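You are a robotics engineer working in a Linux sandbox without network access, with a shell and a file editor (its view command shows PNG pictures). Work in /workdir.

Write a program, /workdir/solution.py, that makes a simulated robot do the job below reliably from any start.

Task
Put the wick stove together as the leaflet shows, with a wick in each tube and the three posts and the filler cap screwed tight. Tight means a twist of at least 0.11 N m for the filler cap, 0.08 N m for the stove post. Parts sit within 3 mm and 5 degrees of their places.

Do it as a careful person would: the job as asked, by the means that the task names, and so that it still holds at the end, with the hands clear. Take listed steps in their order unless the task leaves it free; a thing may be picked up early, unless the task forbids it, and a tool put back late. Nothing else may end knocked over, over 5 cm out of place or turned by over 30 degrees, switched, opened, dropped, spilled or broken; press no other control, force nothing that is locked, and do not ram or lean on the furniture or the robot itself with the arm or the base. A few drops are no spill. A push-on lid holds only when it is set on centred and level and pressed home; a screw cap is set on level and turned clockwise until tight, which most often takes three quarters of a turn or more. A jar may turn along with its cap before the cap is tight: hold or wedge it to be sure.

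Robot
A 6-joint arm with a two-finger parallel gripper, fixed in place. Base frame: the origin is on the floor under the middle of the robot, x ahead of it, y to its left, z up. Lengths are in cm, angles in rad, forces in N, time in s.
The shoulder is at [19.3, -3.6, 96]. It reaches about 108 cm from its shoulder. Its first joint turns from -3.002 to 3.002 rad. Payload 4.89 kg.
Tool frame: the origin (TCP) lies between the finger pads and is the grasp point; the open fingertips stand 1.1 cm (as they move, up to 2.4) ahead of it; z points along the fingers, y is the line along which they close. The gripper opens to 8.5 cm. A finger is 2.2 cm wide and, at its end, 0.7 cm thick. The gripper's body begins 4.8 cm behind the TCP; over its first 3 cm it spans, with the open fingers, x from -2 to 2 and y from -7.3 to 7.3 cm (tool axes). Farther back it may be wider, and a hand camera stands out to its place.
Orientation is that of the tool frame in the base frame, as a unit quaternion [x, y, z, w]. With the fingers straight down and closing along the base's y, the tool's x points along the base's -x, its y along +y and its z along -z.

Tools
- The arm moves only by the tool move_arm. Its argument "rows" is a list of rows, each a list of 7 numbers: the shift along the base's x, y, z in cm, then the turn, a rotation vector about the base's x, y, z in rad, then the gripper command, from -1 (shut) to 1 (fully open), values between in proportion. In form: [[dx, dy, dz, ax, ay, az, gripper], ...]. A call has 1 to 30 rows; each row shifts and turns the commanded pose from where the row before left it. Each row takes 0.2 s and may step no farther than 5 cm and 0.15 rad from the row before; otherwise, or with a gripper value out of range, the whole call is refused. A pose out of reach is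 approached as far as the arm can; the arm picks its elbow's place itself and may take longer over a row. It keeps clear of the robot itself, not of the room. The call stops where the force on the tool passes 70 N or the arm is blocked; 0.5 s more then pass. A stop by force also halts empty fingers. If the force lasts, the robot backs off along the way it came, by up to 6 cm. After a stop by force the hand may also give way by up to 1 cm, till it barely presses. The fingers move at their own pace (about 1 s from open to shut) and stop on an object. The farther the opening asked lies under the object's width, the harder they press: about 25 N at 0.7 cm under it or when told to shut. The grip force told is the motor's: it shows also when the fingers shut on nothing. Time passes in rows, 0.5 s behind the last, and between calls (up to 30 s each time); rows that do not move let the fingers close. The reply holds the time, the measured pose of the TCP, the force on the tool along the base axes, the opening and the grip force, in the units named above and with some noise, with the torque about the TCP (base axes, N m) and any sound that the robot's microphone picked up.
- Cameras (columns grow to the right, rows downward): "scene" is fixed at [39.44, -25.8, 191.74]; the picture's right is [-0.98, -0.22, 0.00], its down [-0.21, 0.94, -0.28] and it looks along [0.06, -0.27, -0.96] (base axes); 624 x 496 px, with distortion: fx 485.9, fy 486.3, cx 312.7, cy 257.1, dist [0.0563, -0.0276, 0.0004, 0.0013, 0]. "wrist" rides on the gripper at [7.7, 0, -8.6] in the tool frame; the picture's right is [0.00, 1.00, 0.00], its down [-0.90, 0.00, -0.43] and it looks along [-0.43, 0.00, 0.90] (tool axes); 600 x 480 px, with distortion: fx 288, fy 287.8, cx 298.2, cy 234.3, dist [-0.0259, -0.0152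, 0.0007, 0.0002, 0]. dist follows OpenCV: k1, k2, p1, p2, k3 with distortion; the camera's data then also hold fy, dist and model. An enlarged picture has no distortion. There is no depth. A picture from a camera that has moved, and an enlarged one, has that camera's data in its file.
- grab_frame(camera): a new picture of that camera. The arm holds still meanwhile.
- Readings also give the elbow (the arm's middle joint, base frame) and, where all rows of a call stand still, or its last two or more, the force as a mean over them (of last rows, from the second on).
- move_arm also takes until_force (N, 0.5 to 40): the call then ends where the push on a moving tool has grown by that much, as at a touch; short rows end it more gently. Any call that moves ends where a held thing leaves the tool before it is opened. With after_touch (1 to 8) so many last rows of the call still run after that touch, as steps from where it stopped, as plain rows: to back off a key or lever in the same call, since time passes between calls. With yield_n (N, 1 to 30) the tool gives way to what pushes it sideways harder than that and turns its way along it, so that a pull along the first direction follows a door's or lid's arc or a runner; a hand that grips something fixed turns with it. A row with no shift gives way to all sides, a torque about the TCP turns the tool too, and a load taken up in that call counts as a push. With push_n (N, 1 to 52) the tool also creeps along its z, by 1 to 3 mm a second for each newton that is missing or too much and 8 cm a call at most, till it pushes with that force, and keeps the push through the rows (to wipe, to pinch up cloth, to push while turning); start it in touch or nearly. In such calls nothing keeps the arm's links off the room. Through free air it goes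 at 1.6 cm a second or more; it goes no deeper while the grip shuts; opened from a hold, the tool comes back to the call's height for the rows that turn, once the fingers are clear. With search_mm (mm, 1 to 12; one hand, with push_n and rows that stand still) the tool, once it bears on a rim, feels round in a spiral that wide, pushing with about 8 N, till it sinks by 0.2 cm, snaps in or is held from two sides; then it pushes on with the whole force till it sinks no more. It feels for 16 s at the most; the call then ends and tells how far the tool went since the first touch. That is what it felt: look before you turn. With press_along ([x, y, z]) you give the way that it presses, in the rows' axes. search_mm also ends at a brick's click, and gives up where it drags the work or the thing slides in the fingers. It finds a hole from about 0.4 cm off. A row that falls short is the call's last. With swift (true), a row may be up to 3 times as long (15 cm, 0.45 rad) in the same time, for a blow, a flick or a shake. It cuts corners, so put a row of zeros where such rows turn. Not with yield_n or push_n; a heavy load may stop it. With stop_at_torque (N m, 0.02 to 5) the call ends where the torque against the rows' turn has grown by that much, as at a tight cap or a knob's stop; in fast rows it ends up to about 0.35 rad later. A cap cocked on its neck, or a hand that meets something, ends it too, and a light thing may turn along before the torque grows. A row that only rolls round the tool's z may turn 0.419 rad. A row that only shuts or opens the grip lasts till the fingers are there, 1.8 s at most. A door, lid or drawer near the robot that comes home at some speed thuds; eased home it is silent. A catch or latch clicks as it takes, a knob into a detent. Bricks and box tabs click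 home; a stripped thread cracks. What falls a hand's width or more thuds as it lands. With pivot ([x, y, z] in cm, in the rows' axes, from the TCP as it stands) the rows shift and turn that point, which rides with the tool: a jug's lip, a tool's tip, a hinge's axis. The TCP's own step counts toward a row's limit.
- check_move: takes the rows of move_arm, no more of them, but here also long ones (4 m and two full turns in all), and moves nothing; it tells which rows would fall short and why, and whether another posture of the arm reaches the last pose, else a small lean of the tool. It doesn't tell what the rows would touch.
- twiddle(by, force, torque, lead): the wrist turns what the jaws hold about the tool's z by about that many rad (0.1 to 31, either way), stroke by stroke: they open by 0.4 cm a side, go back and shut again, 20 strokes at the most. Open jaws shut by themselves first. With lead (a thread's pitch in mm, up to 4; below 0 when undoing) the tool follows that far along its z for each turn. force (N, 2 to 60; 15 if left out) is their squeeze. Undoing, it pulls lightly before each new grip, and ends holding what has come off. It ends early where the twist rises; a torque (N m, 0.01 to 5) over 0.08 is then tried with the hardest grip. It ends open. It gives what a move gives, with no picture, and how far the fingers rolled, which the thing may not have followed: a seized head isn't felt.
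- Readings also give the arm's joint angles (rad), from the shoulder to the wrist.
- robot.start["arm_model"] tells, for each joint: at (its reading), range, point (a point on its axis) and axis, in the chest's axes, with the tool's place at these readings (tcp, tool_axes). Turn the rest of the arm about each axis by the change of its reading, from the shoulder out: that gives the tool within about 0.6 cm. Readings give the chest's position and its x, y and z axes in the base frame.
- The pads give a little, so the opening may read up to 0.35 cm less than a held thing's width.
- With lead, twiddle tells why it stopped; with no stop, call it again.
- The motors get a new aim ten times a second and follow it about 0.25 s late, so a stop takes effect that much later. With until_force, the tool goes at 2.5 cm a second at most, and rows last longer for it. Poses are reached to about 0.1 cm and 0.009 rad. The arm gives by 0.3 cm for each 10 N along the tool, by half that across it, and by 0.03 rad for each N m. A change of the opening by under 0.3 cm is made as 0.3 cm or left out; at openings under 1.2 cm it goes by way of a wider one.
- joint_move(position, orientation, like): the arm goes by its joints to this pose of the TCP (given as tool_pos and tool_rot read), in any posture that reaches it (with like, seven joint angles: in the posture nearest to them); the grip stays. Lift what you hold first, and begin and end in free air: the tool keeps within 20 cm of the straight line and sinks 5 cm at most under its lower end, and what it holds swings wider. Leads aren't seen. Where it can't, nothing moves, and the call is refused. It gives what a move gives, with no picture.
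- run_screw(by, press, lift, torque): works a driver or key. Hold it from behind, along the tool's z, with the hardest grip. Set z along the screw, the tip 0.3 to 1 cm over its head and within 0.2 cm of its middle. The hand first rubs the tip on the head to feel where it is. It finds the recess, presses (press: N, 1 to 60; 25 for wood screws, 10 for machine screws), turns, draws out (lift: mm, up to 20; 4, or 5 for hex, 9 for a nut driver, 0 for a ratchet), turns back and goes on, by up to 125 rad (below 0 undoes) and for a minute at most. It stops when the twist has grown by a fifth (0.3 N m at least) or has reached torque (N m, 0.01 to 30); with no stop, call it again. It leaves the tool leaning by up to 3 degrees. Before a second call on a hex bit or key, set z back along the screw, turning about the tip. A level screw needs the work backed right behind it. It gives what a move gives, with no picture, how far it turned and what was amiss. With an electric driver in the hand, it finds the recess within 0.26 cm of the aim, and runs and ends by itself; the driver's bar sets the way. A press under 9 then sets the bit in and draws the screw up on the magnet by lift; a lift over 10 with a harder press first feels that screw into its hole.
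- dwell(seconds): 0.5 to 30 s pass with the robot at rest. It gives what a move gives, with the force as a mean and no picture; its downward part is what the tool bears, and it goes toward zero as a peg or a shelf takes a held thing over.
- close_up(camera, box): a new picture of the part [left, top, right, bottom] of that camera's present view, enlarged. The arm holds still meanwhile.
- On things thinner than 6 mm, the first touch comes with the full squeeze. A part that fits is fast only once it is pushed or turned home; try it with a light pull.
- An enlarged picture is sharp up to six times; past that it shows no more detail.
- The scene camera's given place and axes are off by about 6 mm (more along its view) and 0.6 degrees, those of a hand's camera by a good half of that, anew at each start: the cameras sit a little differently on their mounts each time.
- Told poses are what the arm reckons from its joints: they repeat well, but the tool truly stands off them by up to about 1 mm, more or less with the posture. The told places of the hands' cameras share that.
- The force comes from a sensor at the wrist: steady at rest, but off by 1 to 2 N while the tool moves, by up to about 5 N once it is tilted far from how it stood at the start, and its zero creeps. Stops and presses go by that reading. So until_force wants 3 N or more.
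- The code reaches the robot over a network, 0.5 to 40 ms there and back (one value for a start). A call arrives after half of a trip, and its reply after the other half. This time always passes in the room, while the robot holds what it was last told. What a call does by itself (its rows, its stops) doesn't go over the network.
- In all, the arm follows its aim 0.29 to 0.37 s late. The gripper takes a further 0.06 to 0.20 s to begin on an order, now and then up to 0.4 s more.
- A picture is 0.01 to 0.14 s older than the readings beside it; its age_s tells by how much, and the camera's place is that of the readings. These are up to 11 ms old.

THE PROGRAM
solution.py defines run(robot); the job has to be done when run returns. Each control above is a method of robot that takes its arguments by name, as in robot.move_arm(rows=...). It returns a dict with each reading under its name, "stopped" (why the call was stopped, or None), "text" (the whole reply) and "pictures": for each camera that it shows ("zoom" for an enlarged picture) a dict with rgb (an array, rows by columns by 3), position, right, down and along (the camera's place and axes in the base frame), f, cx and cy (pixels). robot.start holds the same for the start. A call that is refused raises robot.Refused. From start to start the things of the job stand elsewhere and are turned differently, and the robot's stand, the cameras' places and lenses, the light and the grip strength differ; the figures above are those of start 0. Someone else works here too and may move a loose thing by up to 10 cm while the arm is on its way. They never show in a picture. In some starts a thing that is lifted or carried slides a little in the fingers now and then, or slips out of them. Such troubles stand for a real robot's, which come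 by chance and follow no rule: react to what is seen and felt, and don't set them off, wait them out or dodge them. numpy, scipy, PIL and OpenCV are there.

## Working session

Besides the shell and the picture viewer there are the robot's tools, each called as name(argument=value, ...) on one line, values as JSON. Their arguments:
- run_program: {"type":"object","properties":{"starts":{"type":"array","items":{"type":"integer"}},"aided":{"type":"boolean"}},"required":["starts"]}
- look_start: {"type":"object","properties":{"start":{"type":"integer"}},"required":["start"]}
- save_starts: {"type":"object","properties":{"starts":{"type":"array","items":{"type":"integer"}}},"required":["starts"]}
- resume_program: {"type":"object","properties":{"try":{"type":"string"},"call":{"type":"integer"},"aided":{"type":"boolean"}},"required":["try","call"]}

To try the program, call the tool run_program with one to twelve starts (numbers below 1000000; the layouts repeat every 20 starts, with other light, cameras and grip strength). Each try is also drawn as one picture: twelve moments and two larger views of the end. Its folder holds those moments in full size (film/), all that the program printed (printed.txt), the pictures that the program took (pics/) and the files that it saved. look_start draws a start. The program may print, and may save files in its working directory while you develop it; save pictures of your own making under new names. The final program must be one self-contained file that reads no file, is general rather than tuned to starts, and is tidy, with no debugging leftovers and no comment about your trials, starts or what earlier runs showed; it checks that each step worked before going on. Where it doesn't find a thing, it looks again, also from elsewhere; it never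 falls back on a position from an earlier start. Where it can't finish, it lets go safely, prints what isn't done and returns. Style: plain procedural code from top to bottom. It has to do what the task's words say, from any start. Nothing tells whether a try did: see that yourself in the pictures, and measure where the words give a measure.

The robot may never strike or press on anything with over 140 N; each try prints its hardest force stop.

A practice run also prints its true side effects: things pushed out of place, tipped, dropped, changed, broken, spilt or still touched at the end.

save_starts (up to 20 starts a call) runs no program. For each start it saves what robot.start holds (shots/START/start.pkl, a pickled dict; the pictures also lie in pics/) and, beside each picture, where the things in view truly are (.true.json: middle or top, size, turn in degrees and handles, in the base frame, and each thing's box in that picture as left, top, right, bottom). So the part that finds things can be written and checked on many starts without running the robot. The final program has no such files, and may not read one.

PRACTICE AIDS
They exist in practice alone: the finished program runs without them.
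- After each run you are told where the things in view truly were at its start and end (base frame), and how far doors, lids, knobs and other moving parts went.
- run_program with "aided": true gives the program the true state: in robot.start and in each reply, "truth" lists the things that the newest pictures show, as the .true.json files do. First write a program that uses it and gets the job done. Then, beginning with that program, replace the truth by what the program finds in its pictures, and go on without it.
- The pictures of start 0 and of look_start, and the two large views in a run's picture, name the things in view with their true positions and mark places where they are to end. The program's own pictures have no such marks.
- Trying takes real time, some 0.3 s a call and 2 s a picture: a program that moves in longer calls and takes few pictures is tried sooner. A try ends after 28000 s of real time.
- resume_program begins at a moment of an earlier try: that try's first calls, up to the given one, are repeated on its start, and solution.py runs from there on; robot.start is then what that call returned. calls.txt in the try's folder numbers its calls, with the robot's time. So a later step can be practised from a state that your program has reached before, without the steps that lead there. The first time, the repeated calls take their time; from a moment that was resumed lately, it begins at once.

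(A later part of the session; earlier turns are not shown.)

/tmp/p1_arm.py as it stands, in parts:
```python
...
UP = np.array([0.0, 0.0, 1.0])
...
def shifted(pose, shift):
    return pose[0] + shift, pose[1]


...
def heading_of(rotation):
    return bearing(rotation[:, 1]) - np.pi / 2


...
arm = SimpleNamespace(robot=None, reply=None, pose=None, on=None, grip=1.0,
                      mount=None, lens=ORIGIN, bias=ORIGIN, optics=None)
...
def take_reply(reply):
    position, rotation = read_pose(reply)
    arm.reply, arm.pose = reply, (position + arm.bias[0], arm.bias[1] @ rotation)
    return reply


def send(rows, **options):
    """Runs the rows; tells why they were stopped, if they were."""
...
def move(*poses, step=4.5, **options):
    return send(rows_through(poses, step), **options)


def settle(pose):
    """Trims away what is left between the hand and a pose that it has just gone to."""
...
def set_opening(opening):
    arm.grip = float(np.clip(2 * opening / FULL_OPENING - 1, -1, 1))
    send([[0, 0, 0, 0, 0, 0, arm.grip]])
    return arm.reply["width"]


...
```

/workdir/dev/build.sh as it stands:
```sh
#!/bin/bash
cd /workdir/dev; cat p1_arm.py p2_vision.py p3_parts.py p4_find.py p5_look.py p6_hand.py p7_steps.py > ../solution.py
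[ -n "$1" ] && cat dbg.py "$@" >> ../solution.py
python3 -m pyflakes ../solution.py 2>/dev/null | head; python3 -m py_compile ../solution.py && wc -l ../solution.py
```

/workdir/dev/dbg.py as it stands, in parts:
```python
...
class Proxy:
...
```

resume_program(try="026_start10", call=65, aided=true)

```text
start 10: the program ran to its end; ended at 207 s after 64 calls; force stops 0; side effects: stove filler is still touched; picture: runs/028_start10/film.png
truly, at the start (base frame, cm): stove tank middle [52.7, -55.0, 77.6], turned -128.0 degrees; burner plate middle [69.7, -42.7, 74.4], turned -149.0 degrees; stiff wick middle [60.9, -25.3, 76.3], turned -130.0 degrees; stiff wick middle [58.6, -28.1, 76.3], turned -130.0 degrees; stiff wick middle [56.2, -30.8, 76.3], turned -130.0 degrees; stiff wick middle [53.9, -33.6, 76.3], turned -130.0 degrees; stiff wick middle [63.8, -27.8, 76.3], turned -130.0 degrees; stiff wick middle [61.5, -30.5, 76.3], turned -130.0 degrees; stiff wick middle [59.1, -33.3, 76.3], turned -130.0 degrees; stiff wick middle [56.8, -36.0, 76.3], turned -130.0 degrees; narrow chimney middle [73.7, -15.5, 76.5], turned 95.0 degrees; middle chimney middle [51.6, -83.2, 77.4], turned -155.0 degrees; green jacket middle [25.6, -89.1, 78.3], turned -50.0 degrees; flame spreader middle [14.5, -75.8, 74.5], turned 137.0 degrees; pan ring middle [86.2, -30.8, 74.2], turned -119.0 degrees; filler cap middle [48.4, -72.2, 73.8], turned -9.0 degrees
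truly, at the end (base frame, cm): stove tank middle [52.2, -55.3, 77.6], turned -133.0 degrees; burner plate middle [69.7, -42.7, 74.4], turned -149.0 degrees; stiff wick middle [60.9, -25.3, 76.3], turned -130.0 degrees; stiff wick middle [58.6, -28.1, 76.3], turned -130.0 degrees; stiff wick middle [53.9, -33.6, 76.3], turned -130.0 degrees; stiff wick middle [63.8, -27.8, 76.3], turned -130.0 degrees; stiff wick middle [61.5, -30.5, 76.3], turned -130.0 degrees; stiff wick middle [59.1, -33.3, 76.3], turned -130.0 degrees; stiff wick middle [56.8, -36.0, 76.3], turned -130.0 degrees; narrow chimney middle [73.7, -15.5, 76.5], turned 95.0 degrees; middle chimney middle [51.6, -83.2, 77.4], turned -155.0 degrees; green jacket middle [25.6, -89.1, 78.3], turned -50.0 degrees; flame spreader middle [14.5, -75.8, 74.5], turned 137.0 degrees; pan ring middle [86.2, -30.8, 74.2], turned -119.0 degrees; filler cap middle [46.3, -49.9, 80.1], turned -52.0 degrees; stove post middle [31.0, -64.2, 80.9], turned -135.0 degrees
-0.054:0.167 [-0.1  0.2 -0.5] [('tank', -133.0), (' cap', -48.0)]
-0.115:0.157 [-0.2  0.3 -0.4] [('tank', -133.0), (' cap', -51.0)]
-0.172:0.137 [ 1.  -0.7 -0.3] [('tank', -133.0), (' cap', -52.0)]
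-0.229:0.130 [ 0.2  0.1 -0.3] [('tank', -133.0), (' cap', -52.0)]
-0.292:0.183 [ 0.3  0.1 -0.3] [('tank', -133.0), (' cap', -52.0)]
-0.349:0.137 [ 0.4 -0.2 -0.6] [('tank', -133.0), (' cap', -52.0)]
-0.403:0.227 [ 0.2 -0.1 -0.6] [('tank', -133.0), (' cap', -52.0)]
-0.463:0.280 [-0.2 -0.1 -0.3] [('tank', -133.0), (' cap', -52.0)]
-0.527:0.333 [ 0.  -0.6 -0.3] [('tank', -133.0), (' cap', -52.0)]
-0.583:0.323 [ 0.3  0.7 -0.3] [('tank', -133.0), (' cap', -52.0)]
-0.649:0.297 [ 0.1 -0.3 -0.5] [('tank', -133.0), (' cap', -52.0)]
-0.713:0.237 [ 0.2  0.4 -0.6] [('tank', -133.0), (' cap', -52.0)]
```

```bash
cd /workdir/dev; grep twiddle ../runs/026_start5/log.txt | cut -c1-10,130-260; cat > e11.py <<'E'
def run(robot):
    robot=Proxy(robot); arm.robot=robot; take_reply(robot.start); arm.grip=-1
    def tq():
        R=[arm.robot.dwell(seconds=.5) for _ in range(5)]
        return np.mean([r['wrist_torque'][2] for r in R])
    t0=tq(); set_opening(0); h0=heading_of(arm.pose[1]); out=[]
    for s in [-1]*4+[1]*10:
        send([[0,0,0,0,0,s*.04,-1]]*2); t=tq(); r=arm.robot.grab_frame(camera='wrist')
        out.append('%.2f:%.3f'%(heading_of(arm.pose[1])-h0,t-t0)+str([x['yaw'] for x in r['truth'] if 'post' in x['name'] and x['centre'][2]>85]))
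    print(*out)
E
./build.sh e11.py
```

```text
[68]   twimean force: [0.43, -0.07, -0.1] fingers rolled: 12.252 strokes: 7 stopped: the twist at the wrist rose to the torque asked for
[469]   twmean force: [-0.01, 0.64, -0.85] fingers rolled: 18.605 strokes: 8 stopped: the twist at the wrist rose to the torque asked for
[503]   tw5 mean force: [0.05, 0.21, -0.21] fingers rolled: 18.605 strokes: 8 stopped: the twist at the wrist rose to the torque asked for
[535]   tw mean force: [-0.73, -0.04, 0.1] fingers rolled: 17.104 strokes: 6
[536]   tw.29 mean force: [-0.28, 0.54, -0.08] fingers rolled: 1.484 strokes: 3 stopped: the twist at the wrist rose to the torque asked for
1367 ../solution.py
```

resume_program(try="026_start5", call=469, aided=true)

```text
start 5: the program ran to its end; ended at 794 s after 104 calls; force stops 0; side effects: stove post2 is still touched; picture: runs/029_start5/film.png
truly, at the start (base frame, cm): stove tank middle [50.9, -57.1, 77.6], turned -134.0 degrees; burner plate middle [69.7, -50.0, 74.4], turned -136.0 degrees; stiff wick middle [58.6, -26.4, 76.3], turned -126.0 degrees; stiff wick middle [56.5, -29.3, 76.3], turned -126.0 degrees; stiff wick middle [54.4, -32.2, 76.3], turned -126.0 degrees; stiff wick middle [52.3, -35.1, 76.3], turned -126.0 degrees; stiff wick middle [61.7, -28.6, 76.3], turned -126.0 degrees; stiff wick middle [59.6, -31.5, 76.3], turned -126.0 degrees; stiff wick middle [57.5, -34.4, 76.3], turned -126.0 degrees; stiff wick middle [55.3, -37.4, 76.3], turned -126.0 degrees; narrow chimney middle [69.1, -19.4, 76.5], turned 102.0 degrees; middle chimney middle [37.5, -70.7, 77.4], turned -135.0 degrees; green jacket middle [44.0, -84.4, 78.3], turned -26.0 degrees; flame spreader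 middle [17.2, -79.3, 74.5], turned -108.0 degrees; pan ring middle [81.9, -31.7, 74.2], turned -126.0 degrees; filler cap middle [7.8, -75.8, 73.8], turned -36.0 degrees
truly, at the end (base frame, cm): stove tank middle [50.9, -57.1, 77.6], turned -134.0 degrees; burner plate middle [51.0, -57.2, 82.4], turned -90.0 degrees; stiff wick middle [49.6, -60.5, 81.8], turned -165.0 degrees; narrow chimney middle [51.0, -57.2, 84.9], turned -77.0 degrees; middle chimney middle [51.0, -57.1, 85.8], turned -75.0 degrees; green jacket middle [51.0, -57.2, 86.7], turned -69.0 degrees; flame spreader middle [50.9, -57.2, 89.1], turned 177.0 degrees; pan ring middle [81.9, -31.7, 74.2], turned -126.0 degrees; filler cap middle [45.2, -51.5, 80.1], turned -16.0 degrees; stove post middle [28.6, -64.2, 80.9], turned -124.0 degrees; stove post middle [25.8, -68.4, 80.9], turned -124.0 degrees; stove post middle [43.0, -59.3, 86.7], turned 27.0 degrees; post block middle [25.8, -68.4, 74.4], turned -124.0 degrees; wick block middle [57.0, -31.9, 74.3], turned -126.0 degrees
-0.08:0.082[] -0.16:0.058[] -0.23:0.026[] -0.31:0.056[] -0.25:-0.098[] -0.16:-0.098[] -0.09:-0.084[] -0.01:-0.086[] 0.08:-0.076[] 0.16:-0.060[] 0.24:-0.024[] 0.32:-0.012[] 0.40:-0.030[] 0.48:-0.028[]
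```

```bash
cd /workdir/dev; cat > e11.py <<'E'
def run(robot):
    robot=Proxy(robot); arm.robot=robot; take_reply(robot.start); arm.grip=2*arm.reply['width']/8.5-1
    post=arm.pose[0][2]>90
    def yaws():
        p=arm.pose; move(shifted(p,7*UP),step=1.5); r=arm.robot.grab_frame(camera='wrist'); move(p,step=1); settle(p)
        return [x['yaw'] for x in r['truth'] if ('post' in x['name'] and x['centre'][2]>85 if post else 'cap' in x['name']) or 'tank' in x['name']]
    print(yaws())
    for by,t in ((.6,.125),(.6,.125),(.6,.16),(.6,.2),(.6,.3),(.6,.45)) if post else ((.6,.17),(.6,.17),(.6,.22),(.6,.3),(.6,.45)):
        r=take_reply(robot.twiddle(by=by,force=20,torque=t,lead=1 if post else 3)); arm.grip=2*arm.reply['width']/8.5-1
        print(t,r['fingers rolled'],r['strokes'],(r['stopped'] or '')[:50],r.get('sound'),r.get('heard'),yaws())
    print(r['text'])
E
./build.sh e11.py; grep -n twiddle ../runs/025_start1/calls.txt | head -1
```

```text
1368 ../solution.py
88:88 167.7 s twiddle
```

resume_program(try="026_start5", call=469, aided=true)

```text
start 5: the program ran to its end; ended at 800 s after 34 calls; force stops 0; side effects: none; picture: runs/030_start5/film.png
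truly, at the start (base frame, cm): stove tank middle [50.9, -57.1, 77.6], turned -134.0 degrees; burner plate middle [69.7, -50.0, 74.4], turned -136.0 degrees; stiff wick middle [58.6, -26.4, 76.3], turned -126.0 degrees; stiff wick middle [56.5, -29.3, 76.3], turned -126.0 degrees; stiff wick middle [54.4, -32.2, 76.3], turned -126.0 degrees; stiff wick middle [52.3, -35.1, 76.3], turned -126.0 degrees; stiff wick middle [61.7, -28.6, 76.3], turned -126.0 degrees; stiff wick middle [59.6, -31.5, 76.3], turned -126.0 degrees; stiff wick middle [57.5, -34.4, 76.3], turned -126.0 degrees; stiff wick middle [55.3, -37.4, 76.3], turned -126.0 degrees; narrow chimney middle [69.1, -19.4, 76.5], turned 102.0 degrees; middle chimney middle [37.5, -70.7, 77.4], turned -135.0 degrees; green jacket middle [44.0, -84.4, 78.3], turned -26.0 degrees; flame spreader middle [17.2, -79.3, 74.5], turned -108.0 degrees; pan ring middle [81.9, -31.7, 74.2], turned -126.0 degrees; filler cap middle [7.8, -75.8, 73.8], turned -36.0 degrees
truly, at the end (base frame, cm): stove tank middle [50.9, -57.1, 77.6], turned -134.0 degrees; burner plate middle [51.0, -57.2, 82.4], turned -90.0 degrees; stiff wick middle [52.4, -60.5, 81.8], turned 165.0 degrees; stiff wick middle [47.5, -58.6, 81.8], turned 120.0 degrees; stiff wick middle [54.3, -58.4, 81.8], turned -134.0 degrees; stiff wick middle [49.5, -60.5, 81.8], turned -166.0 degrees; middle chimney middle [51.0, -57.1, 85.8], turned -75.0 degrees; green jacket middle [51.0, -57.2, 86.7], turned -69.0 degrees; flame spreader middle [50.9, -57.2, 89.1], turned 177.0 degrees; pan ring middle [81.9, -31.7, 74.2], turned -126.0 degrees; stove post middle [28.6, -64.2, 80.9], turned -124.0 degrees; stove post middle [25.8, -68.4, 80.9], turned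 -124.0 degrees; stove post middle [43.0, -59.3, 86.7], turned -14.0 degrees; post block middle [25.8, -68.4, 74.4], turned -124.0 degrees; wick block middle [57.0, -31.9, 74.3], turned -126.0 degrees
[-134.0, -13.0]
0.125 0.017 2 the twist at the wrist rose to the torque asked fo None None [-134.0, -14.0]
0.125 0.0 2 the twist at the wrist rose to the torque asked fo None None [-134.0, -14.0]
0.16 0.593 2  None None [-134.0, -14.0]
0.2 0.593 1  None None [-134.0, -14.0]
0.3 0.593 1  None None [-134.0, -14.0]
0.45 0.593 1  None None [-134.0, -14.0]
clock: 793.1
tool_pos: [42.94, -59.3, 94.05]
tool_rot: [0.995, -0.098, -0.002, 0.001]
ft_force: [-0.6, 0.3, -0.3]
mean force: [-0.58, 0.31, -0.46]
wrist_torque: [-0.04, -0.11, 0.0]
width: 2.35
finger_force: 0.0
joint angles: [-1.204, 0.543, 0.0, 1.396, 1.941, 1.576, 2.131]
elbow: [14.51, -20.31, 132.37]
chest position: [-0.01, -0.01, 96.01]
chest axes: [[1.0, 0.0, 0.0], [0.0, 1.0, 0.0], [0.0, 0.0, 1.0]]
fingers rolled: 0.593
strokes: 1
```

```bash
cd /workdir; ls dev; wc -l dev/p*.py; cat dev/build.sh
```

```text
build.sh
cal14.pkl
cal2.pkl
cal7.pkl
dbg.py
devlib.py
e0.py
e1.py
e10.py
e11.py
e2.py
e3.py
e4.py
e5.py
e6.py
e7.py
e8.py
e9.py
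ec.py
ed.py
geo.py
lg.sh
mont.py
mt.py
p1_arm.py
p2_vision.py
p3_parts.py
p4_find.py
p5_look.py
p6_hand.py
p7_steps.py
pic.py
probe1.py
probe2.py
probe3.py
sm.py
t1.py
t2.py
t3.py
t4.py
t5.py
t6.py
t7.py
t8.py
t9.py
tankpose2.pkl
  186 dev/p1_arm.py
  258 dev/p2_vision.py
  130 dev/p3_parts.py
   65 dev/p4_find.py
  230 dev/p5_look.py
  326 dev/p6_hand.py
   74 dev/p7_steps.py
    5 dev/pic.py
   41 dev/probe1.py
   15 dev/probe2.py
   10 dev/probe3.py
 1340 total
#!/bin/bash
cd /workdir/dev; cat p1_arm.py p2_vision.py p3_parts.py p4_find.py p5_look.py p6_hand.py p7_steps.py > ../solution.py
[ -n "$1" ] && cat dbg.py "$@" >> ../solution.py
python3 -m pyflakes ../solution.py 2>/dev/null | head; python3 -m py_compile ../solution.py && wc -l ../solution.py
```

```bash
cd /workdir; cat dev/p1_arm.py dev/p2_vision.py dev/p3_parts.py
```

```text
"""Assembles the wick stove in the order of its leaflet.

Lengths are in cm, angles in rad. A pose is a pair (position, rotation matrix).
"""
from types import SimpleNamespace

import cv2
import numpy as np
from scipy.spatial.transform import Rotation

# ---------------------------------------------------------------- poses

UP = np.array([0.0, 0.0, 1.0])
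ORIGIN = (np.zeros(3), np.eye(3))
FINGERS_DOWN = np.diag([-1.0, 1.0, -1.0])


def turn(vector):
    return Rotation.from_rotvec(vector).as_matrix()


def turn_between(start, end):
    return Rotation.from_matrix(end @ start.T).as_rotvec()


def spin(angle):
    return turn(angle * UP)


def ray(angle):
    return np.array([np.cos(angle), np.sin(angle), 0.0])


def wrap(angle, period=2 * np.pi):
    return (angle + period / 2) % period - period / 2


def bearing(vector):
    return np.arctan2(vector[1], vector[0])


def flat_distance(a, b):
    return np.linalg.norm((np.asarray(a) - np.asarray(b))[..., :2], axis=-1)


def chain(a, b):
    return a[0] + a[1] @ b[0], a[1] @ b[1]


def invert(pose):
    return -pose[1].T @ pose[0], pose[1].T


def carry(pose, points):
    return pose[0] + np.asarray(points) @ pose[1].T


def shifted(pose, shift):
    return pose[0] + shift, pose[1]


def tilt_of(pose):
    return np.arccos(np.clip(pose[1][2, 2], -1, 1))


def hand_turn(heading, lean=0.0):
    """Fingers down, camera facing along heading; lean swings the fingers that way."""
    return spin(heading) @ FINGERS_DOWN @ turn([0.0, -lean, 0.0])


def heading_of(rotation):
    return bearing(rotation[:, 1]) - np.pi / 2


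# ---------------------------------------------------------------- the arm

FULL_OPENING = 8.5
BASE_AXIS = np.array([6.0, 0.0, 96.0])
SIDE_OFFSET = 13.4
ARM_LENGTH = 81.7
WRIST_LINK, HAND_LENGTH = 10.0, 24.2
ROLL_RANGE = 2.9

# Mount: the hand camera's told pose on the tool; lens: its true pose, seen from the told one.
# Bias: what brings the tool's readings in line with the camera's.
arm = SimpleNamespace(robot=None, reply=None, pose=None, on=None, grip=1.0,
                      mount=None, lens=ORIGIN, bias=ORIGIN, optics=None)


class Trouble(Exception):
    """A step did not work out."""


def tip_length(opening):
    """How far the fingertips stand ahead of the TCP."""
    return 5.7 * np.sqrt(1 - (opening / 11.4 - 0.103) ** 2) - 3.27


def arm_heading(position):
    """The hand's heading at which the last joint is in the middle of its range."""
    out = position - BASE_AXIS
    return bearing(out) - np.arcsin(SIDE_OFFSET / max(np.hypot(*out[:2]), 20.0))


def roll_of(pose):
    return wrap(heading_of(pose[1]) - arm_heading(pose[0]))


def wrist_points(pose):
    """Where the two outer wrist joints lie for this pose of the TCP."""
    outer = pose[0] - HAND_LENGTH * pose[1][:, 2]
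    side = ray(arm_heading(outer) + np.pi / 2)
    link = np.cross(pose[1][:, 2], side)
    inner = outer - WRIST_LINK * link / np.linalg.norm(link)
    return outer, inner, side


def reachable(pose, spare=1.0):
    _, inner, side = wrist_points(pose)
    stretch = np.linalg.norm(inner - SIDE_OFFSET * side - BASE_AXIS)
    return 25 < stretch < ARM_LENGTH - spare and abs(roll_of(pose)) < ROLL_RANGE


def read_pose(reply):
    return np.array(reply["tool_pos"], float), Rotation.from_quat(reply["tool_rot"]).as_matrix()


def take_reply(reply):
    position, rotation = read_pose(reply)
    arm.reply, arm.pose = reply, (position + arm.bias[0], arm.bias[1] @ rotation)
    return reply


def send(rows, **options):
    """Runs the rows; tells why they were stopped, if they were."""
    rows = [[float(x) for x in row] for row in rows]
    for first in range(0, len(rows), 30):
        if take_reply(arm.robot.move_arm(rows=rows[first:first + 30], **options))["stopped"]:
            break
    return arm.reply["stopped"]


def rows_through(poses, step):
    """Rows from the present pose through the given ones, turning the way the wrist can."""
    rows, last = [], arm.pose
    for goal in poses:
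        first = last
        headings = [arm_heading(p[0]) + roll_of(p) for p in (first, goal)]
        leans = [spin(-h) @ p[1] for h, p in zip(headings, (first, goal))]
        swing = turn_between(*leans)
        angle = np.hypot(headings[1] - headings[0], np.linalg.norm(swing))
        count = int(max(np.linalg.norm(goal[0] - first[0]) / step, angle / 0.14)) + 1
        for part in np.arange(1, count + 1) / count:
            pose = (first[0] + part * (goal[0] - first[0]),
                    spin(headings[0] + part * (headings[1] - headings[0]))
                    @ turn(part * swing) @ leans[0])
            rows.append([*(pose[0] - last[0]), *turn_between(last[1], pose[1]), arm.grip])
            last = pose
    return rows


def move(*poses, step=4.5, **options):
    return send(rows_through(poses, step), **options)


def settle(pose):
    """Trims away what is left between the hand and a pose that it has just gone to."""
    for _ in range(3):
        if (np.linalg.norm(pose[0] - arm.pose[0]) < 0.06
                and np.linalg.norm(turn_between(arm.pose[1], pose[1])) < 0.007):
            break
        move(pose)


def set_opening(opening):
    arm.grip = float(np.clip(2 * opening / FULL_OPENING - 1, -1, 1))
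    send([[0, 0, 0, 0, 0, 0, arm.grip]])
    return arm.reply["width"]


def wrench():
    """Force and torque on the tool at rest."""
    take_reply(arm.robot.dwell(seconds=0.5))
    return np.array(arm.reply["ft_force"]), np.array(arm.reply["wrist_torque"])


# ---------------------------------------------------------------- shapes
# A shape has solids, which hide what lies behind them, and edges to look for in pictures.


def barrel(radius, low, high, bore=0.0, at=(0.0, 0.0)):
    return SimpleNamespace(round=True, radius=radius, bore=bore, low=low, high=high,
                           at=np.array([at[0], at[1], 0.0]))


def brick(low, high, angle=0.0):
    return SimpleNamespace(round=False, low=np.array(low, float), high=np.array(high, float),
                           axes=spin(angle))


def hoop(radius, z, at=(0.0, 0.0)):
    """Points and tangents of a level circle."""
    count = int(np.clip(30 * radius, 20, 100))
    angles = (np.arange(count) + 0.5) * 2 * np.pi / count
    cos, sin, zero = np.cos(angles), np.sin(angles), np.zeros(count)
    return np.stack([at[0] + radius * cos, at[1] + radius * sin, z + zero, -sin, cos, zero], 1)


def line(start, end, count=12):
    along = np.subtract(end, start)
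    points = start + np.outer((np.arange(count) + 0.5) / count, along)
    return np.hstack([points, np.tile(along / np.linalg.norm(along), (count, 1))])


def shape(solids, edges, flanks=()):
    """Flanks are barrels whose two outlines count as edges, too."""
    return SimpleNamespace(solids=list(solids), edges=np.vstack(edges), flanks=list(flanks))


def slab_span(start, along, low, high):
    """The part of each segment that lies between two planes."""
    along = np.where(np.abs(along) < 1e-9, 1e-9, along)
    a, b = (low - start) / along, (high - start) / along
    return np.minimum(a, b), np.maximum(a, b)


def hidden(points, eye, solids, shrink=0.02):
    """Tells for each point whether a solid stands between it and the eye."""
    blocked = np.zeros(len(points), bool)
    for solid in solids:
        if solid.round:
            start, along = points - solid.at, eye - points
            enter, leave = slab_span(start[:, 2], along[:, 2], solid.low + shrink, solid.high - shrink)
            enter, leave = np.maximum(enter, 0), np.minimum(leave, 1)
            start, along = start[:, :2], along[:, :2]
            closest = -(start * along).sum(1) / ((along * along).sum(1) + 1e-9)
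            near, first, last = (np.linalg.norm(start + t[:, None] * along, axis=1)
                                 for t in (np.clip(closest, enter, leave), enter, leave))
            blocked |= ((enter < leave) & (near < solid.radius - shrink)
                        & (np.maximum(first, last) > solid.bore + shrink * (solid.bore > 0)))
        else:
            enter, leave = slab_span(points @ solid.axes, (eye - points) @ solid.axes,
                                     solid.low + shrink, solid.high - shrink)
            blocked |= np.maximum(enter.max(1), 0) < np.minimum(leave.min(1), 1)
    return blocked


def distances(points, solids):
    """How far each point lies from the nearest of the solids."""
    nearest = np.full(points.shape[:-1], np.inf)
    for solid in solids:
        if solid.round:
            out = flat_distance(points, solid.at)
            gaps = np.stack([np.maximum(out - solid.radius, solid.bore - out),
                             np.maximum(points[..., 2] - solid.high, solid.low - points[..., 2])], -1)
        else:
            gaps = np.maximum(points @ solid.axes - solid.high, solid.low - points @ solid.axes)
        nearest = np.minimum(nearest, np.linalg.norm(np.maximum(gaps, 0), axis=-1))
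    return nearest


def hand_solids(opening):
    """Fingers, links and palm in the tool frame."""
    half, tip = opening / 2, tip_length(opening)
    solids = [brick((-3.2, -4.0, -14), (3.2, 4.0, -6.5))]
    for angle in (0, np.pi):
        solids.append(brick((-1.2, half - 0.04, tip - 4.0), (1.2, half + 1.35, tip + 0.08), angle))
        solids.append(brick((-2.0, 0.6 * half, -9.0), (2.0, half + 3.4, tip - 4.4), angle))
    return solids


def outline(view, form, pose):
    """The edge points of a shape that the view can see, and their tangents, in its own frame."""
    eye = carry(invert(pose), view.pose[0])
    edges = [form.edges]
    for flank in form.flanks:
        distance = flat_distance(eye, flank.at)
        if distance > 1.5 * flank.radius:
            for side in (-1, 1):
                angle = bearing(eye - flank.at) + side * np.arccos(flank.radius / distance)
                foot = flank.at + flank.radius * ray(angle)
                count = int(np.clip(5 * (flank.high - flank.low), 6, 30))
                edges.append(line(foot + flank.low * UP, foot + flank.high * UP, count))
    edges = np.vstack(edges)
    edges = edges[~hidden(edges[:, :3], eye, form.solids)]
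    points = carry(pose, edges[:, :3])
    keep = in_view(view, points, 4)
    for place, solids in view.blockers:
        back = invert(place)
        keep &= ~hidden(carry(back, points), carry(back, view.pose[0]), solids)
    return edges[keep, :3], edges[keep, 3:]


# ---------------------------------------------------------------- pictures


def make_view(picture):
    axes = np.array([picture["right"], picture["down"], picture["along"]], float).T
    told = (np.array(picture["position"], float), Rotation.from_matrix(axes).as_matrix())
    rgb = np.asarray(picture["rgb"], np.float32)
    smooth, level = cv2.GaussianBlur(rgb, (0, 0), 0.8), cv2.GaussianBlur(rgb, (0, 0), 4) + 15
    slopes = [cv2.Sobel(smooth, -1, *order) / (8 * level) for order in ((1, 0), (0, 1))]
    return SimpleNamespace(
        rgb=rgb, slopes=slopes, told=told, pose=told, blockers=[], masks=None,
        free=np.ones(rgb.shape[:2], np.float32),
        focal=np.array([picture["f"], picture.get("fy", picture["f"])]),
        centre=np.array([picture["cx"], picture["cy"]]), dist=picture.get("dist"))


def project(view, points):
    local = (points - view.pose[0]) @ view.pose[1]
    flat = local[..., :2] / np.maximum(local[..., 2:], 1e-3)
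    if view.dist is not None:
        k1, k2, p1, p2 = view.dist[:4]
        x, y = np.clip(flat[..., 0], -9, 9), np.clip(flat[..., 1], -9, 9)
        r2 = np.minimum(x * x + y * y, 2.2)
        scale = 1 + k1 * r2 + k2 * r2 * r2
        flat = np.stack([x * scale + 2 * p1 * x * y + p2 * (r2 + 2 * x * x),
                         y * scale + 2 * p2 * x * y + p1 * (r2 + 2 * y * y)], -1)
    return flat * view.focal + view.centre


def in_view(view, points, margin=0):
    pixels = project(view, points)
    return ((pixels >= margin) & (pixels <= np.array(view.rgb.shape[1::-1]) - 1 - margin)).all(-1)


def pixel_size(view, point):
    return (point - view.pose[0]) @ view.pose[1][:, 2] / view.focal[0]


def sample(image, pixels):
    """The image at an array of pixel places with two leading axes."""
    return cv2.remap(image, pixels.astype(np.float32), None, cv2.INTER_LINEAR)


def normals_in(view, points, tangents):
    along = project(view, points + 0.01 * tangents) - project(view, points)
    along /= np.linalg.norm(along, axis=-1, keepdims=True) + 1e-9
    return np.stack([along[..., 1], -along[..., 0]], -1)


def edge_field(gx, gy, soft=0.06):
    """Edge direction as a doubled angle, with a length that saturates with the contrast."""
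    xx, xy, yy = (gx * gx).sum(-1), (gx * gy).sum(-1), (gy * gy).sum(-1)
    strength = np.sqrt(xx + yy) + 1e-6
    return np.dstack([xx - yy, 2 * xy]) / (strength * (strength + soft))[..., None]


# ---------------------------------------------------------------- fitting shapes to pictures


def sweep(views, form, poses, shifts, step):
    """The best of the poses, each tried at all the shifts, which lie a step apart."""
    scores = np.zeros((len(poses), len(shifts)))
    for view in views:
        blur = max(0.4 * step / pixel_size(view, poses[0][0]), 0.5)
        field = cv2.GaussianBlur(edge_field(*view.slopes), (0, 0), blur)
        for score, pose in zip(scores, poses):
            points, tangents = outline(view, form, pose)
            if len(points) < 10:
                continue
            every = len(points) // 350 + 1
            points = carry(pose, points[::every])
            nx, ny = normals_in(view, points, tangents[::every] @ pose[1].T).T
            seen = sample(field, project(view, points + shifts[:, None]))
            score += (seen[..., 0] * (nx * nx - ny * ny) + seen[..., 1] * 2 * nx * ny).mean(1)
    best, shift = np.unravel_index(scores.argmax(), scores.shape)
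    return shifted(poses[best], shifts[shift])


def grid(step, *spans):
    """Shifts on a lattice that reaches out to each of the given vectors, either way."""
    shifts = np.zeros((1, 3))
    for span in spans:
        count = int(np.ceil(np.linalg.norm(span) / step))
        offsets = np.outer(np.linspace(-1, 1, 2 * count + 1), span)
        shifts = (shifts[:, None] + offsets).reshape(-1, 3)
    return shifts


def match_edges(view, form, pose, reach):
    """For each visible edge point: the nearest clear edge in the picture, and a weight."""
    local, tangents = outline(view, form, pose)
    if len(local) == 0:
        return local, np.zeros((0, 2)), np.zeros((0, 2)), np.zeros(0)
    points = carry(pose, local)
    pixels, normals = project(view, points), normals_in(view, points, tangents @ pose[1].T)
    along = normals[:, ::-1] * (-1, 1)
    offsets = np.arange(-reach - 1, reach + 1.01, 0.5)
    probes = pixels[:, None] + offsets[:, None] * normals[:, None]
    gx, gy = (sum(sample(slope, probes + k * along[:, None]) for k in (-1.5, 0, 1.5)) / 3
              for slope in view.slopes)
    across, lengthwise = (np.linalg.norm(gx * d[:, :1, None] + gy * d[:, 1:, None], axis=2)
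                          for d in (normals, along))
    before, middle, after = across[:, :-2], across[:, 1:-1], across[:, 2:]
    peak = (middle >= before) & (middle > after) & (lengthwise[:, 1:-1] < 0.6 * middle)
    clarity = peak * np.clip(middle - 0.015, 0, None) / (middle + 0.04)
    best = (clarity * np.exp(-(offsets[1:-1] / reach) ** 2)).argmax(1)
    before, middle, after, weight = (a[np.arange(len(best)), best] for a in (before, middle, after, clarity))
    offset = offsets[best + 1] + np.clip(0.25 * (after - before) / (2 * middle - before - after + 1e-9), -0.5, 0.5)
    return local, pixels + offset[:, None] * normals, normals, weight


def solve(misses, weights, values, spreads, scale):
    """Robust least squares; each value is drawn toward zero according to its spread."""
    values, free = values.copy(), np.flatnonzero(spreads)
    for _ in range(4):
        miss = misses(values)
        slope = np.stack([(misses(values + 1e-4 * np.eye(len(values))[k]) - miss) / 1e-4 for k in free], 1)
        trust = weights / (1 + (miss / scale) ** 2) ** 2
        pull = 1 / spreads[free] ** 2
        values[free] -= np.linalg.solve(slope.T @ (trust[:, None] * slope) + np.diag(pull),
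                                        slope.T @ (trust * miss) + pull * values[free])
    return values


def refine(views, form, pose, spreads, axes=np.eye(3), reach=5.0, pivot=None):
    """Fits the pose to the edges. Spreads: how far it may shift and turn about the axes.

    Returns the pose and the share of its visible edges that the pictures bear out.
    """
    pivot = pose[0] if pivot is None else pivot

    def posed(values):
        swing = turn(axes @ values[3:])
        return pivot + swing @ (pose[0] - pivot) + axes @ values[:3], swing @ pose[1]

    def misses(values):
        place = posed(values)
        return np.concatenate([((project(view, carry(place, local)) - found) * normals).sum(1)
                               for view, (local, found, normals, _) in zip(views, matches)])

    values = np.zeros(6)
    close = max(1.2, 0.03 / pixel_size(views[0], pose[0]))
    for width in (reach * close / 1.2, 2.5 * close, 2 * close, 1.7 * close):
        matches = [match_edges(view, form, posed(values), width) for view in views]
        weights = np.concatenate([match[3] for match in matches])
        if len(weights) < 15:
            return pose, 0.0
        values = solve(misses, weights, values, np.asarray(spreads, float), 0.6 * width)
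    return posed(values), float(np.mean((np.abs(misses(values)) < close) & (weights > 0.15)))


# ---------------------------------------------------------------- the parts
# Each part has its origin in the middle of its underside.

TUBES = [3.7 * ray(np.pi / 8 + k * np.pi / 4) for k in range(8)]
STUDS = [8.21 * ray(np.pi / 3 + k * 2 * np.pi / 3) for k in range(3)]
NECK = np.array([8.0, 0.0, 0.0])
TANK_TOP, WASHER_TOP, NECK_TOP, STUD_TOP, BOSS_TOP, TUBE_TOP = 6.0, 6.3, 7.4, 7.5, 8.0, 9.2
PLATE_HOLES = [3.7 * ray(k * np.pi / 4) for k in range(8)]
PLATE_FLOOR = 0.4
FINS = [k * 2 * np.pi / 3 for k in range(3)]
SHOULDER = 13.5
BLOCK_FLOOR = 0.5


def tank_shape():
    solids = [barrel(9.9, 0, 5.7), barrel(2.39, 6, BOSS_TOP), barrel(1.05, 6, NECK_TOP, 0.76, NECK)]
    edges = [hoop(2.39, 7.96), hoop(1.6, WASHER_TOP, NECK),
             hoop(1.05, NECK_TOP, NECK), hoop(0.76, NECK_TOP, NECK)]
    for at in TUBES:
        solids.append(barrel(0.565, 6, TUBE_TOP, 0.395, at))
        edges += [hoop(0.565, TUBE_TOP, at), hoop(0.395, TUBE_TOP, at)]
    for at in STUDS:
        solids.append(barrel(0.27, 6, 7.3, at=at))
        edges.append(hoop(0.9, WASHER_TOP, at))
    return shape(solids, edges)


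def plate_shape():
    solids = [barrel(6.05, 0, 0.9, 5.85), barrel(6.05, 0, 0.4), barrel(4.92, 0, 0.8, 4.75),
              barrel(2.62, 0, 0.8), barrel(2.4, 0, 1.1), barrel(1.17, 0, 2.72)]
    circles = [(6.05, 0), (6.05, 0.9), (5.85, 0.9), (5.85, 0.4), (4.92, 0.8), (4.92, 0.4), (4.75, 0.8),
               (4.75, 0.4), (2.62, 0.4), (2.62, 0.8), (2.4, 1.1), (1.17, 2.72)]
    return shape(solids, [hoop(*c) for c in circles] + [hoop(0.63, 0.4, at) for at in PLATE_HOLES])


def ring_shape():
    solids = [barrel(9.72, 0, 0.35, 6.61)]
    edges = [hoop(radius, z) for radius in (9.72, 6.61) for z in (0, 0.35)]
    for angle in FINS:
        solids.append(brick((4.65, -0.38, 0.35), (9.65, 0.38, 2.35), angle))
        corners = np.array([[4.65, -0.38, 2.35], [9.65, -0.38, 2.35], [9.65, 0.38, 2.35], [4.65, 0.38, 2.35]])
        corners = corners @ spin(angle).T
        edges += [line(corners[k - 1], corners[k], (4, 24)[k % 2]) for k in range(4)]
        edges.append(hoop(0.39, 0.35, 8.21 * ray(angle + np.pi / 3)))
    return shape(solids, edges)


def sleeve_shape(radius, bore, height):
    wall = barrel(radius, 0, height, bore)
    return shape([wall], [hoop(radius, height), hoop(bore, height), hoop(radius, 0), hoop(bore, 0)], [wall])


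def cap_shape():
    body = barrel(1.475, 0, 1.52)
    return shape([body], [hoop(1.475, 0), hoop(1.475, 1.52)], [barrel(1.475, 0.2, 1.3)])


def spreader_shape():
    return shape([barrel(3.2, 0.8, 1.1), barrel(0.85, 1.1, 2.85)],
                 [hoop(3.2, 0.8), hoop(3.2, 1.1), hoop(0.9, 1.4), hoop(0.85, 2.85)], [barrel(0.9, 1.5, 2.7)])


def wick_shape():
    body = barrel(0.374, 0.3, 5.3)
    return shape([body, barrel(0.24, 0, 5.6)], [hoop(0.24, 0), hoop(0.374, 0.3), hoop(0.24, 5.6)], [body])


def post_shape():
    body, pin = barrel(0.735, 0, SHOULDER), barrel(0.3, SHOULDER, 14.3)
    return shape([body, pin], [hoop(0.735, 0), hoop(0.735, SHOULDER), hoop(0.3, SHOULDER), hoop(0.12, 14.8)],
                 [body, pin])


def block_shape(length, width, height, slots, bore):
    corners = np.array([[1, 1, 0], [-1, 1, 0], [-1, -1, 0], [1, -1, 0]]) * (length / 2, width / 2, 0)
    edges = [line(corners[k - 1] + z * UP, corners[k] + z * UP, 30) for k in range(4) for z in (0, height)]
    return shape([brick(corners[2], corners[0] + height * UP)], edges + [hoop(bore, height, at) for at in slots])


def kind(name, form, radius, height, period=0.0, marks=(), grip=None):
    """Period: the turn after which the part looks the same (0 for a round one).

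    Marks: what tells it from afar, as (colour or "edge", height, inner radius, outer radius, weight).
    """
    return SimpleNamespace(name=name, form=form, radius=radius, height=height, period=period,
                           marks=marks, grip=grip)


def pinch(tips, width, opening, aside=0.0):
    """Fingertips at that height, round something that wide, that far off the part's axis."""
    return SimpleNamespace(tips=tips, width=width, opening=opening, aside=aside)


WICK_SLOTS = [np.array([x, y, BLOCK_FLOOR]) for x in (-5.4, -1.8, 1.8, 5.4) for y in (-1.9, 1.9)]
POST_SLOTS = [np.array([x, 0.0, BLOCK_FLOOR]) for x in (-5.0, 0.0, 5.0)]

TANK = kind("tank", tank_shape(), 10.2, TUBE_TOP, 2 * np.pi,
            [("green", 5.8, 6.5, 9.5, 1), ("green", 5.8, 12.5, 14, -0.7)])
CAP = kind("filler cap", cap_shape(), 1.5, 1.55, 0,
           [("red", 1.2, 0, 1.3, 1), ("red", 1.2, 2.4, 4, -1.5), ("yellow", 1.2, 2.4, 4, -1.5)],
           pinch(0.45, 2.96, 4.6))
PLATE = kind("burner plate", plate_shape(), 6.05, 2.8, np.pi / 4,
             [("edge", 0.6, 5.9, 6.2, 0.7), ("dark", 0.6, 0, 5.6, 0.6), ("dark", 0.6, 7.2, 8.2, -0.5),
              ("green", 0.6, 0, 5.6, -1)],
             pinch(1.35, 2.35, 4.2))
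WICK = kind("wick", wick_shape(), 0.37, 5.6, grip=pinch(4.2, 0.75, 2.0))
NARROW = kind("narrow chimney", sleeve_shape(2.86, 2.69, 7.0), 2.86, 7.0, 0,
              [("edge", 7, 2.6, 2.95, 0.8), ("dark", 7, 0, 2.5, 0.6), ("dark", 3.5, 5, 6.5, -0.6),
               ("green", 7, 0, 2.5, -1)],
              pinch(4.4, 5.7, 7.6))
SPREADER = kind("flame spreader", spreader_shape(), 3.2, 3.0, 0,
                [("yellow", 1.1, 0, 3.0, 1), ("yellow", 1.1, 4.2, 6, -1.5)],
                pinch(1.6, 1.8, 3.6))
MIDDLE = kind("middle chimney", sleeve_shape(4.66, 4.48, 8.8), 4.66, 8.8, 0,
              [("edge", 8.8, 4.35, 4.8, 1.1), ("dark", 8.8, 0, 4, 0.3), ("green", 8.8, 0, 4, -1)],
              pinch(7.5, 0.2, 2.0, 4.5))
JACKET = kind("green jacket", sleeve_shape(5.755, 5.59, 10.6), 5.76, 10.6, 0,
              [("edge", 10.6, 5.45, 5.9, 0.8), ("green", 10.6, 4.6, 5.7, 0.7), ("green", 5, 10, 12, -0.7)],
              pinch(9.0, 0.2, 2.0, 5.6))
POST = kind("post", post_shape(), 0.74, 14.8, grip=pinch(12.2, 1.47, 3.0))
RING = kind("pan ring", ring_shape(), 9.72, 2.4, 2 * np.pi / 3,
            [("dark", 0.3, 7, 9.3, 1), ("dark", 0.3, 0, 4.2, -0.5), ("dark", 0.3, 10.8, 12, -0.5)],
            pinch(0.6, 5.0, 6.8, 7.15))
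SNUG = (CAP, WICK, POST)
WICK_BLOCK = kind("wick block", block_shape(14.6, 7.6, 2.55, WICK_SLOTS, 0.45), 8.2, 6.1, np.pi,
                  [("wood", 2.6, 0, 3.4, 0.5), ("wood", 2.6, 3.4, 7, 1.0), ("wood", 2.6, 9.5, 11.5, -2)])
POST_BLOCK = kind("post block", block_shape(14.0, 5.0, 2.8, POST_SLOTS, 0.87), 7.4, 15.3, np.pi,
                  [("wood", 2.8, 0, 2.4, 0.6), ("wood", 2.8, 3.5, 6.8, 1.5), ("wood", 2.8, 9, 11, -3)])
```

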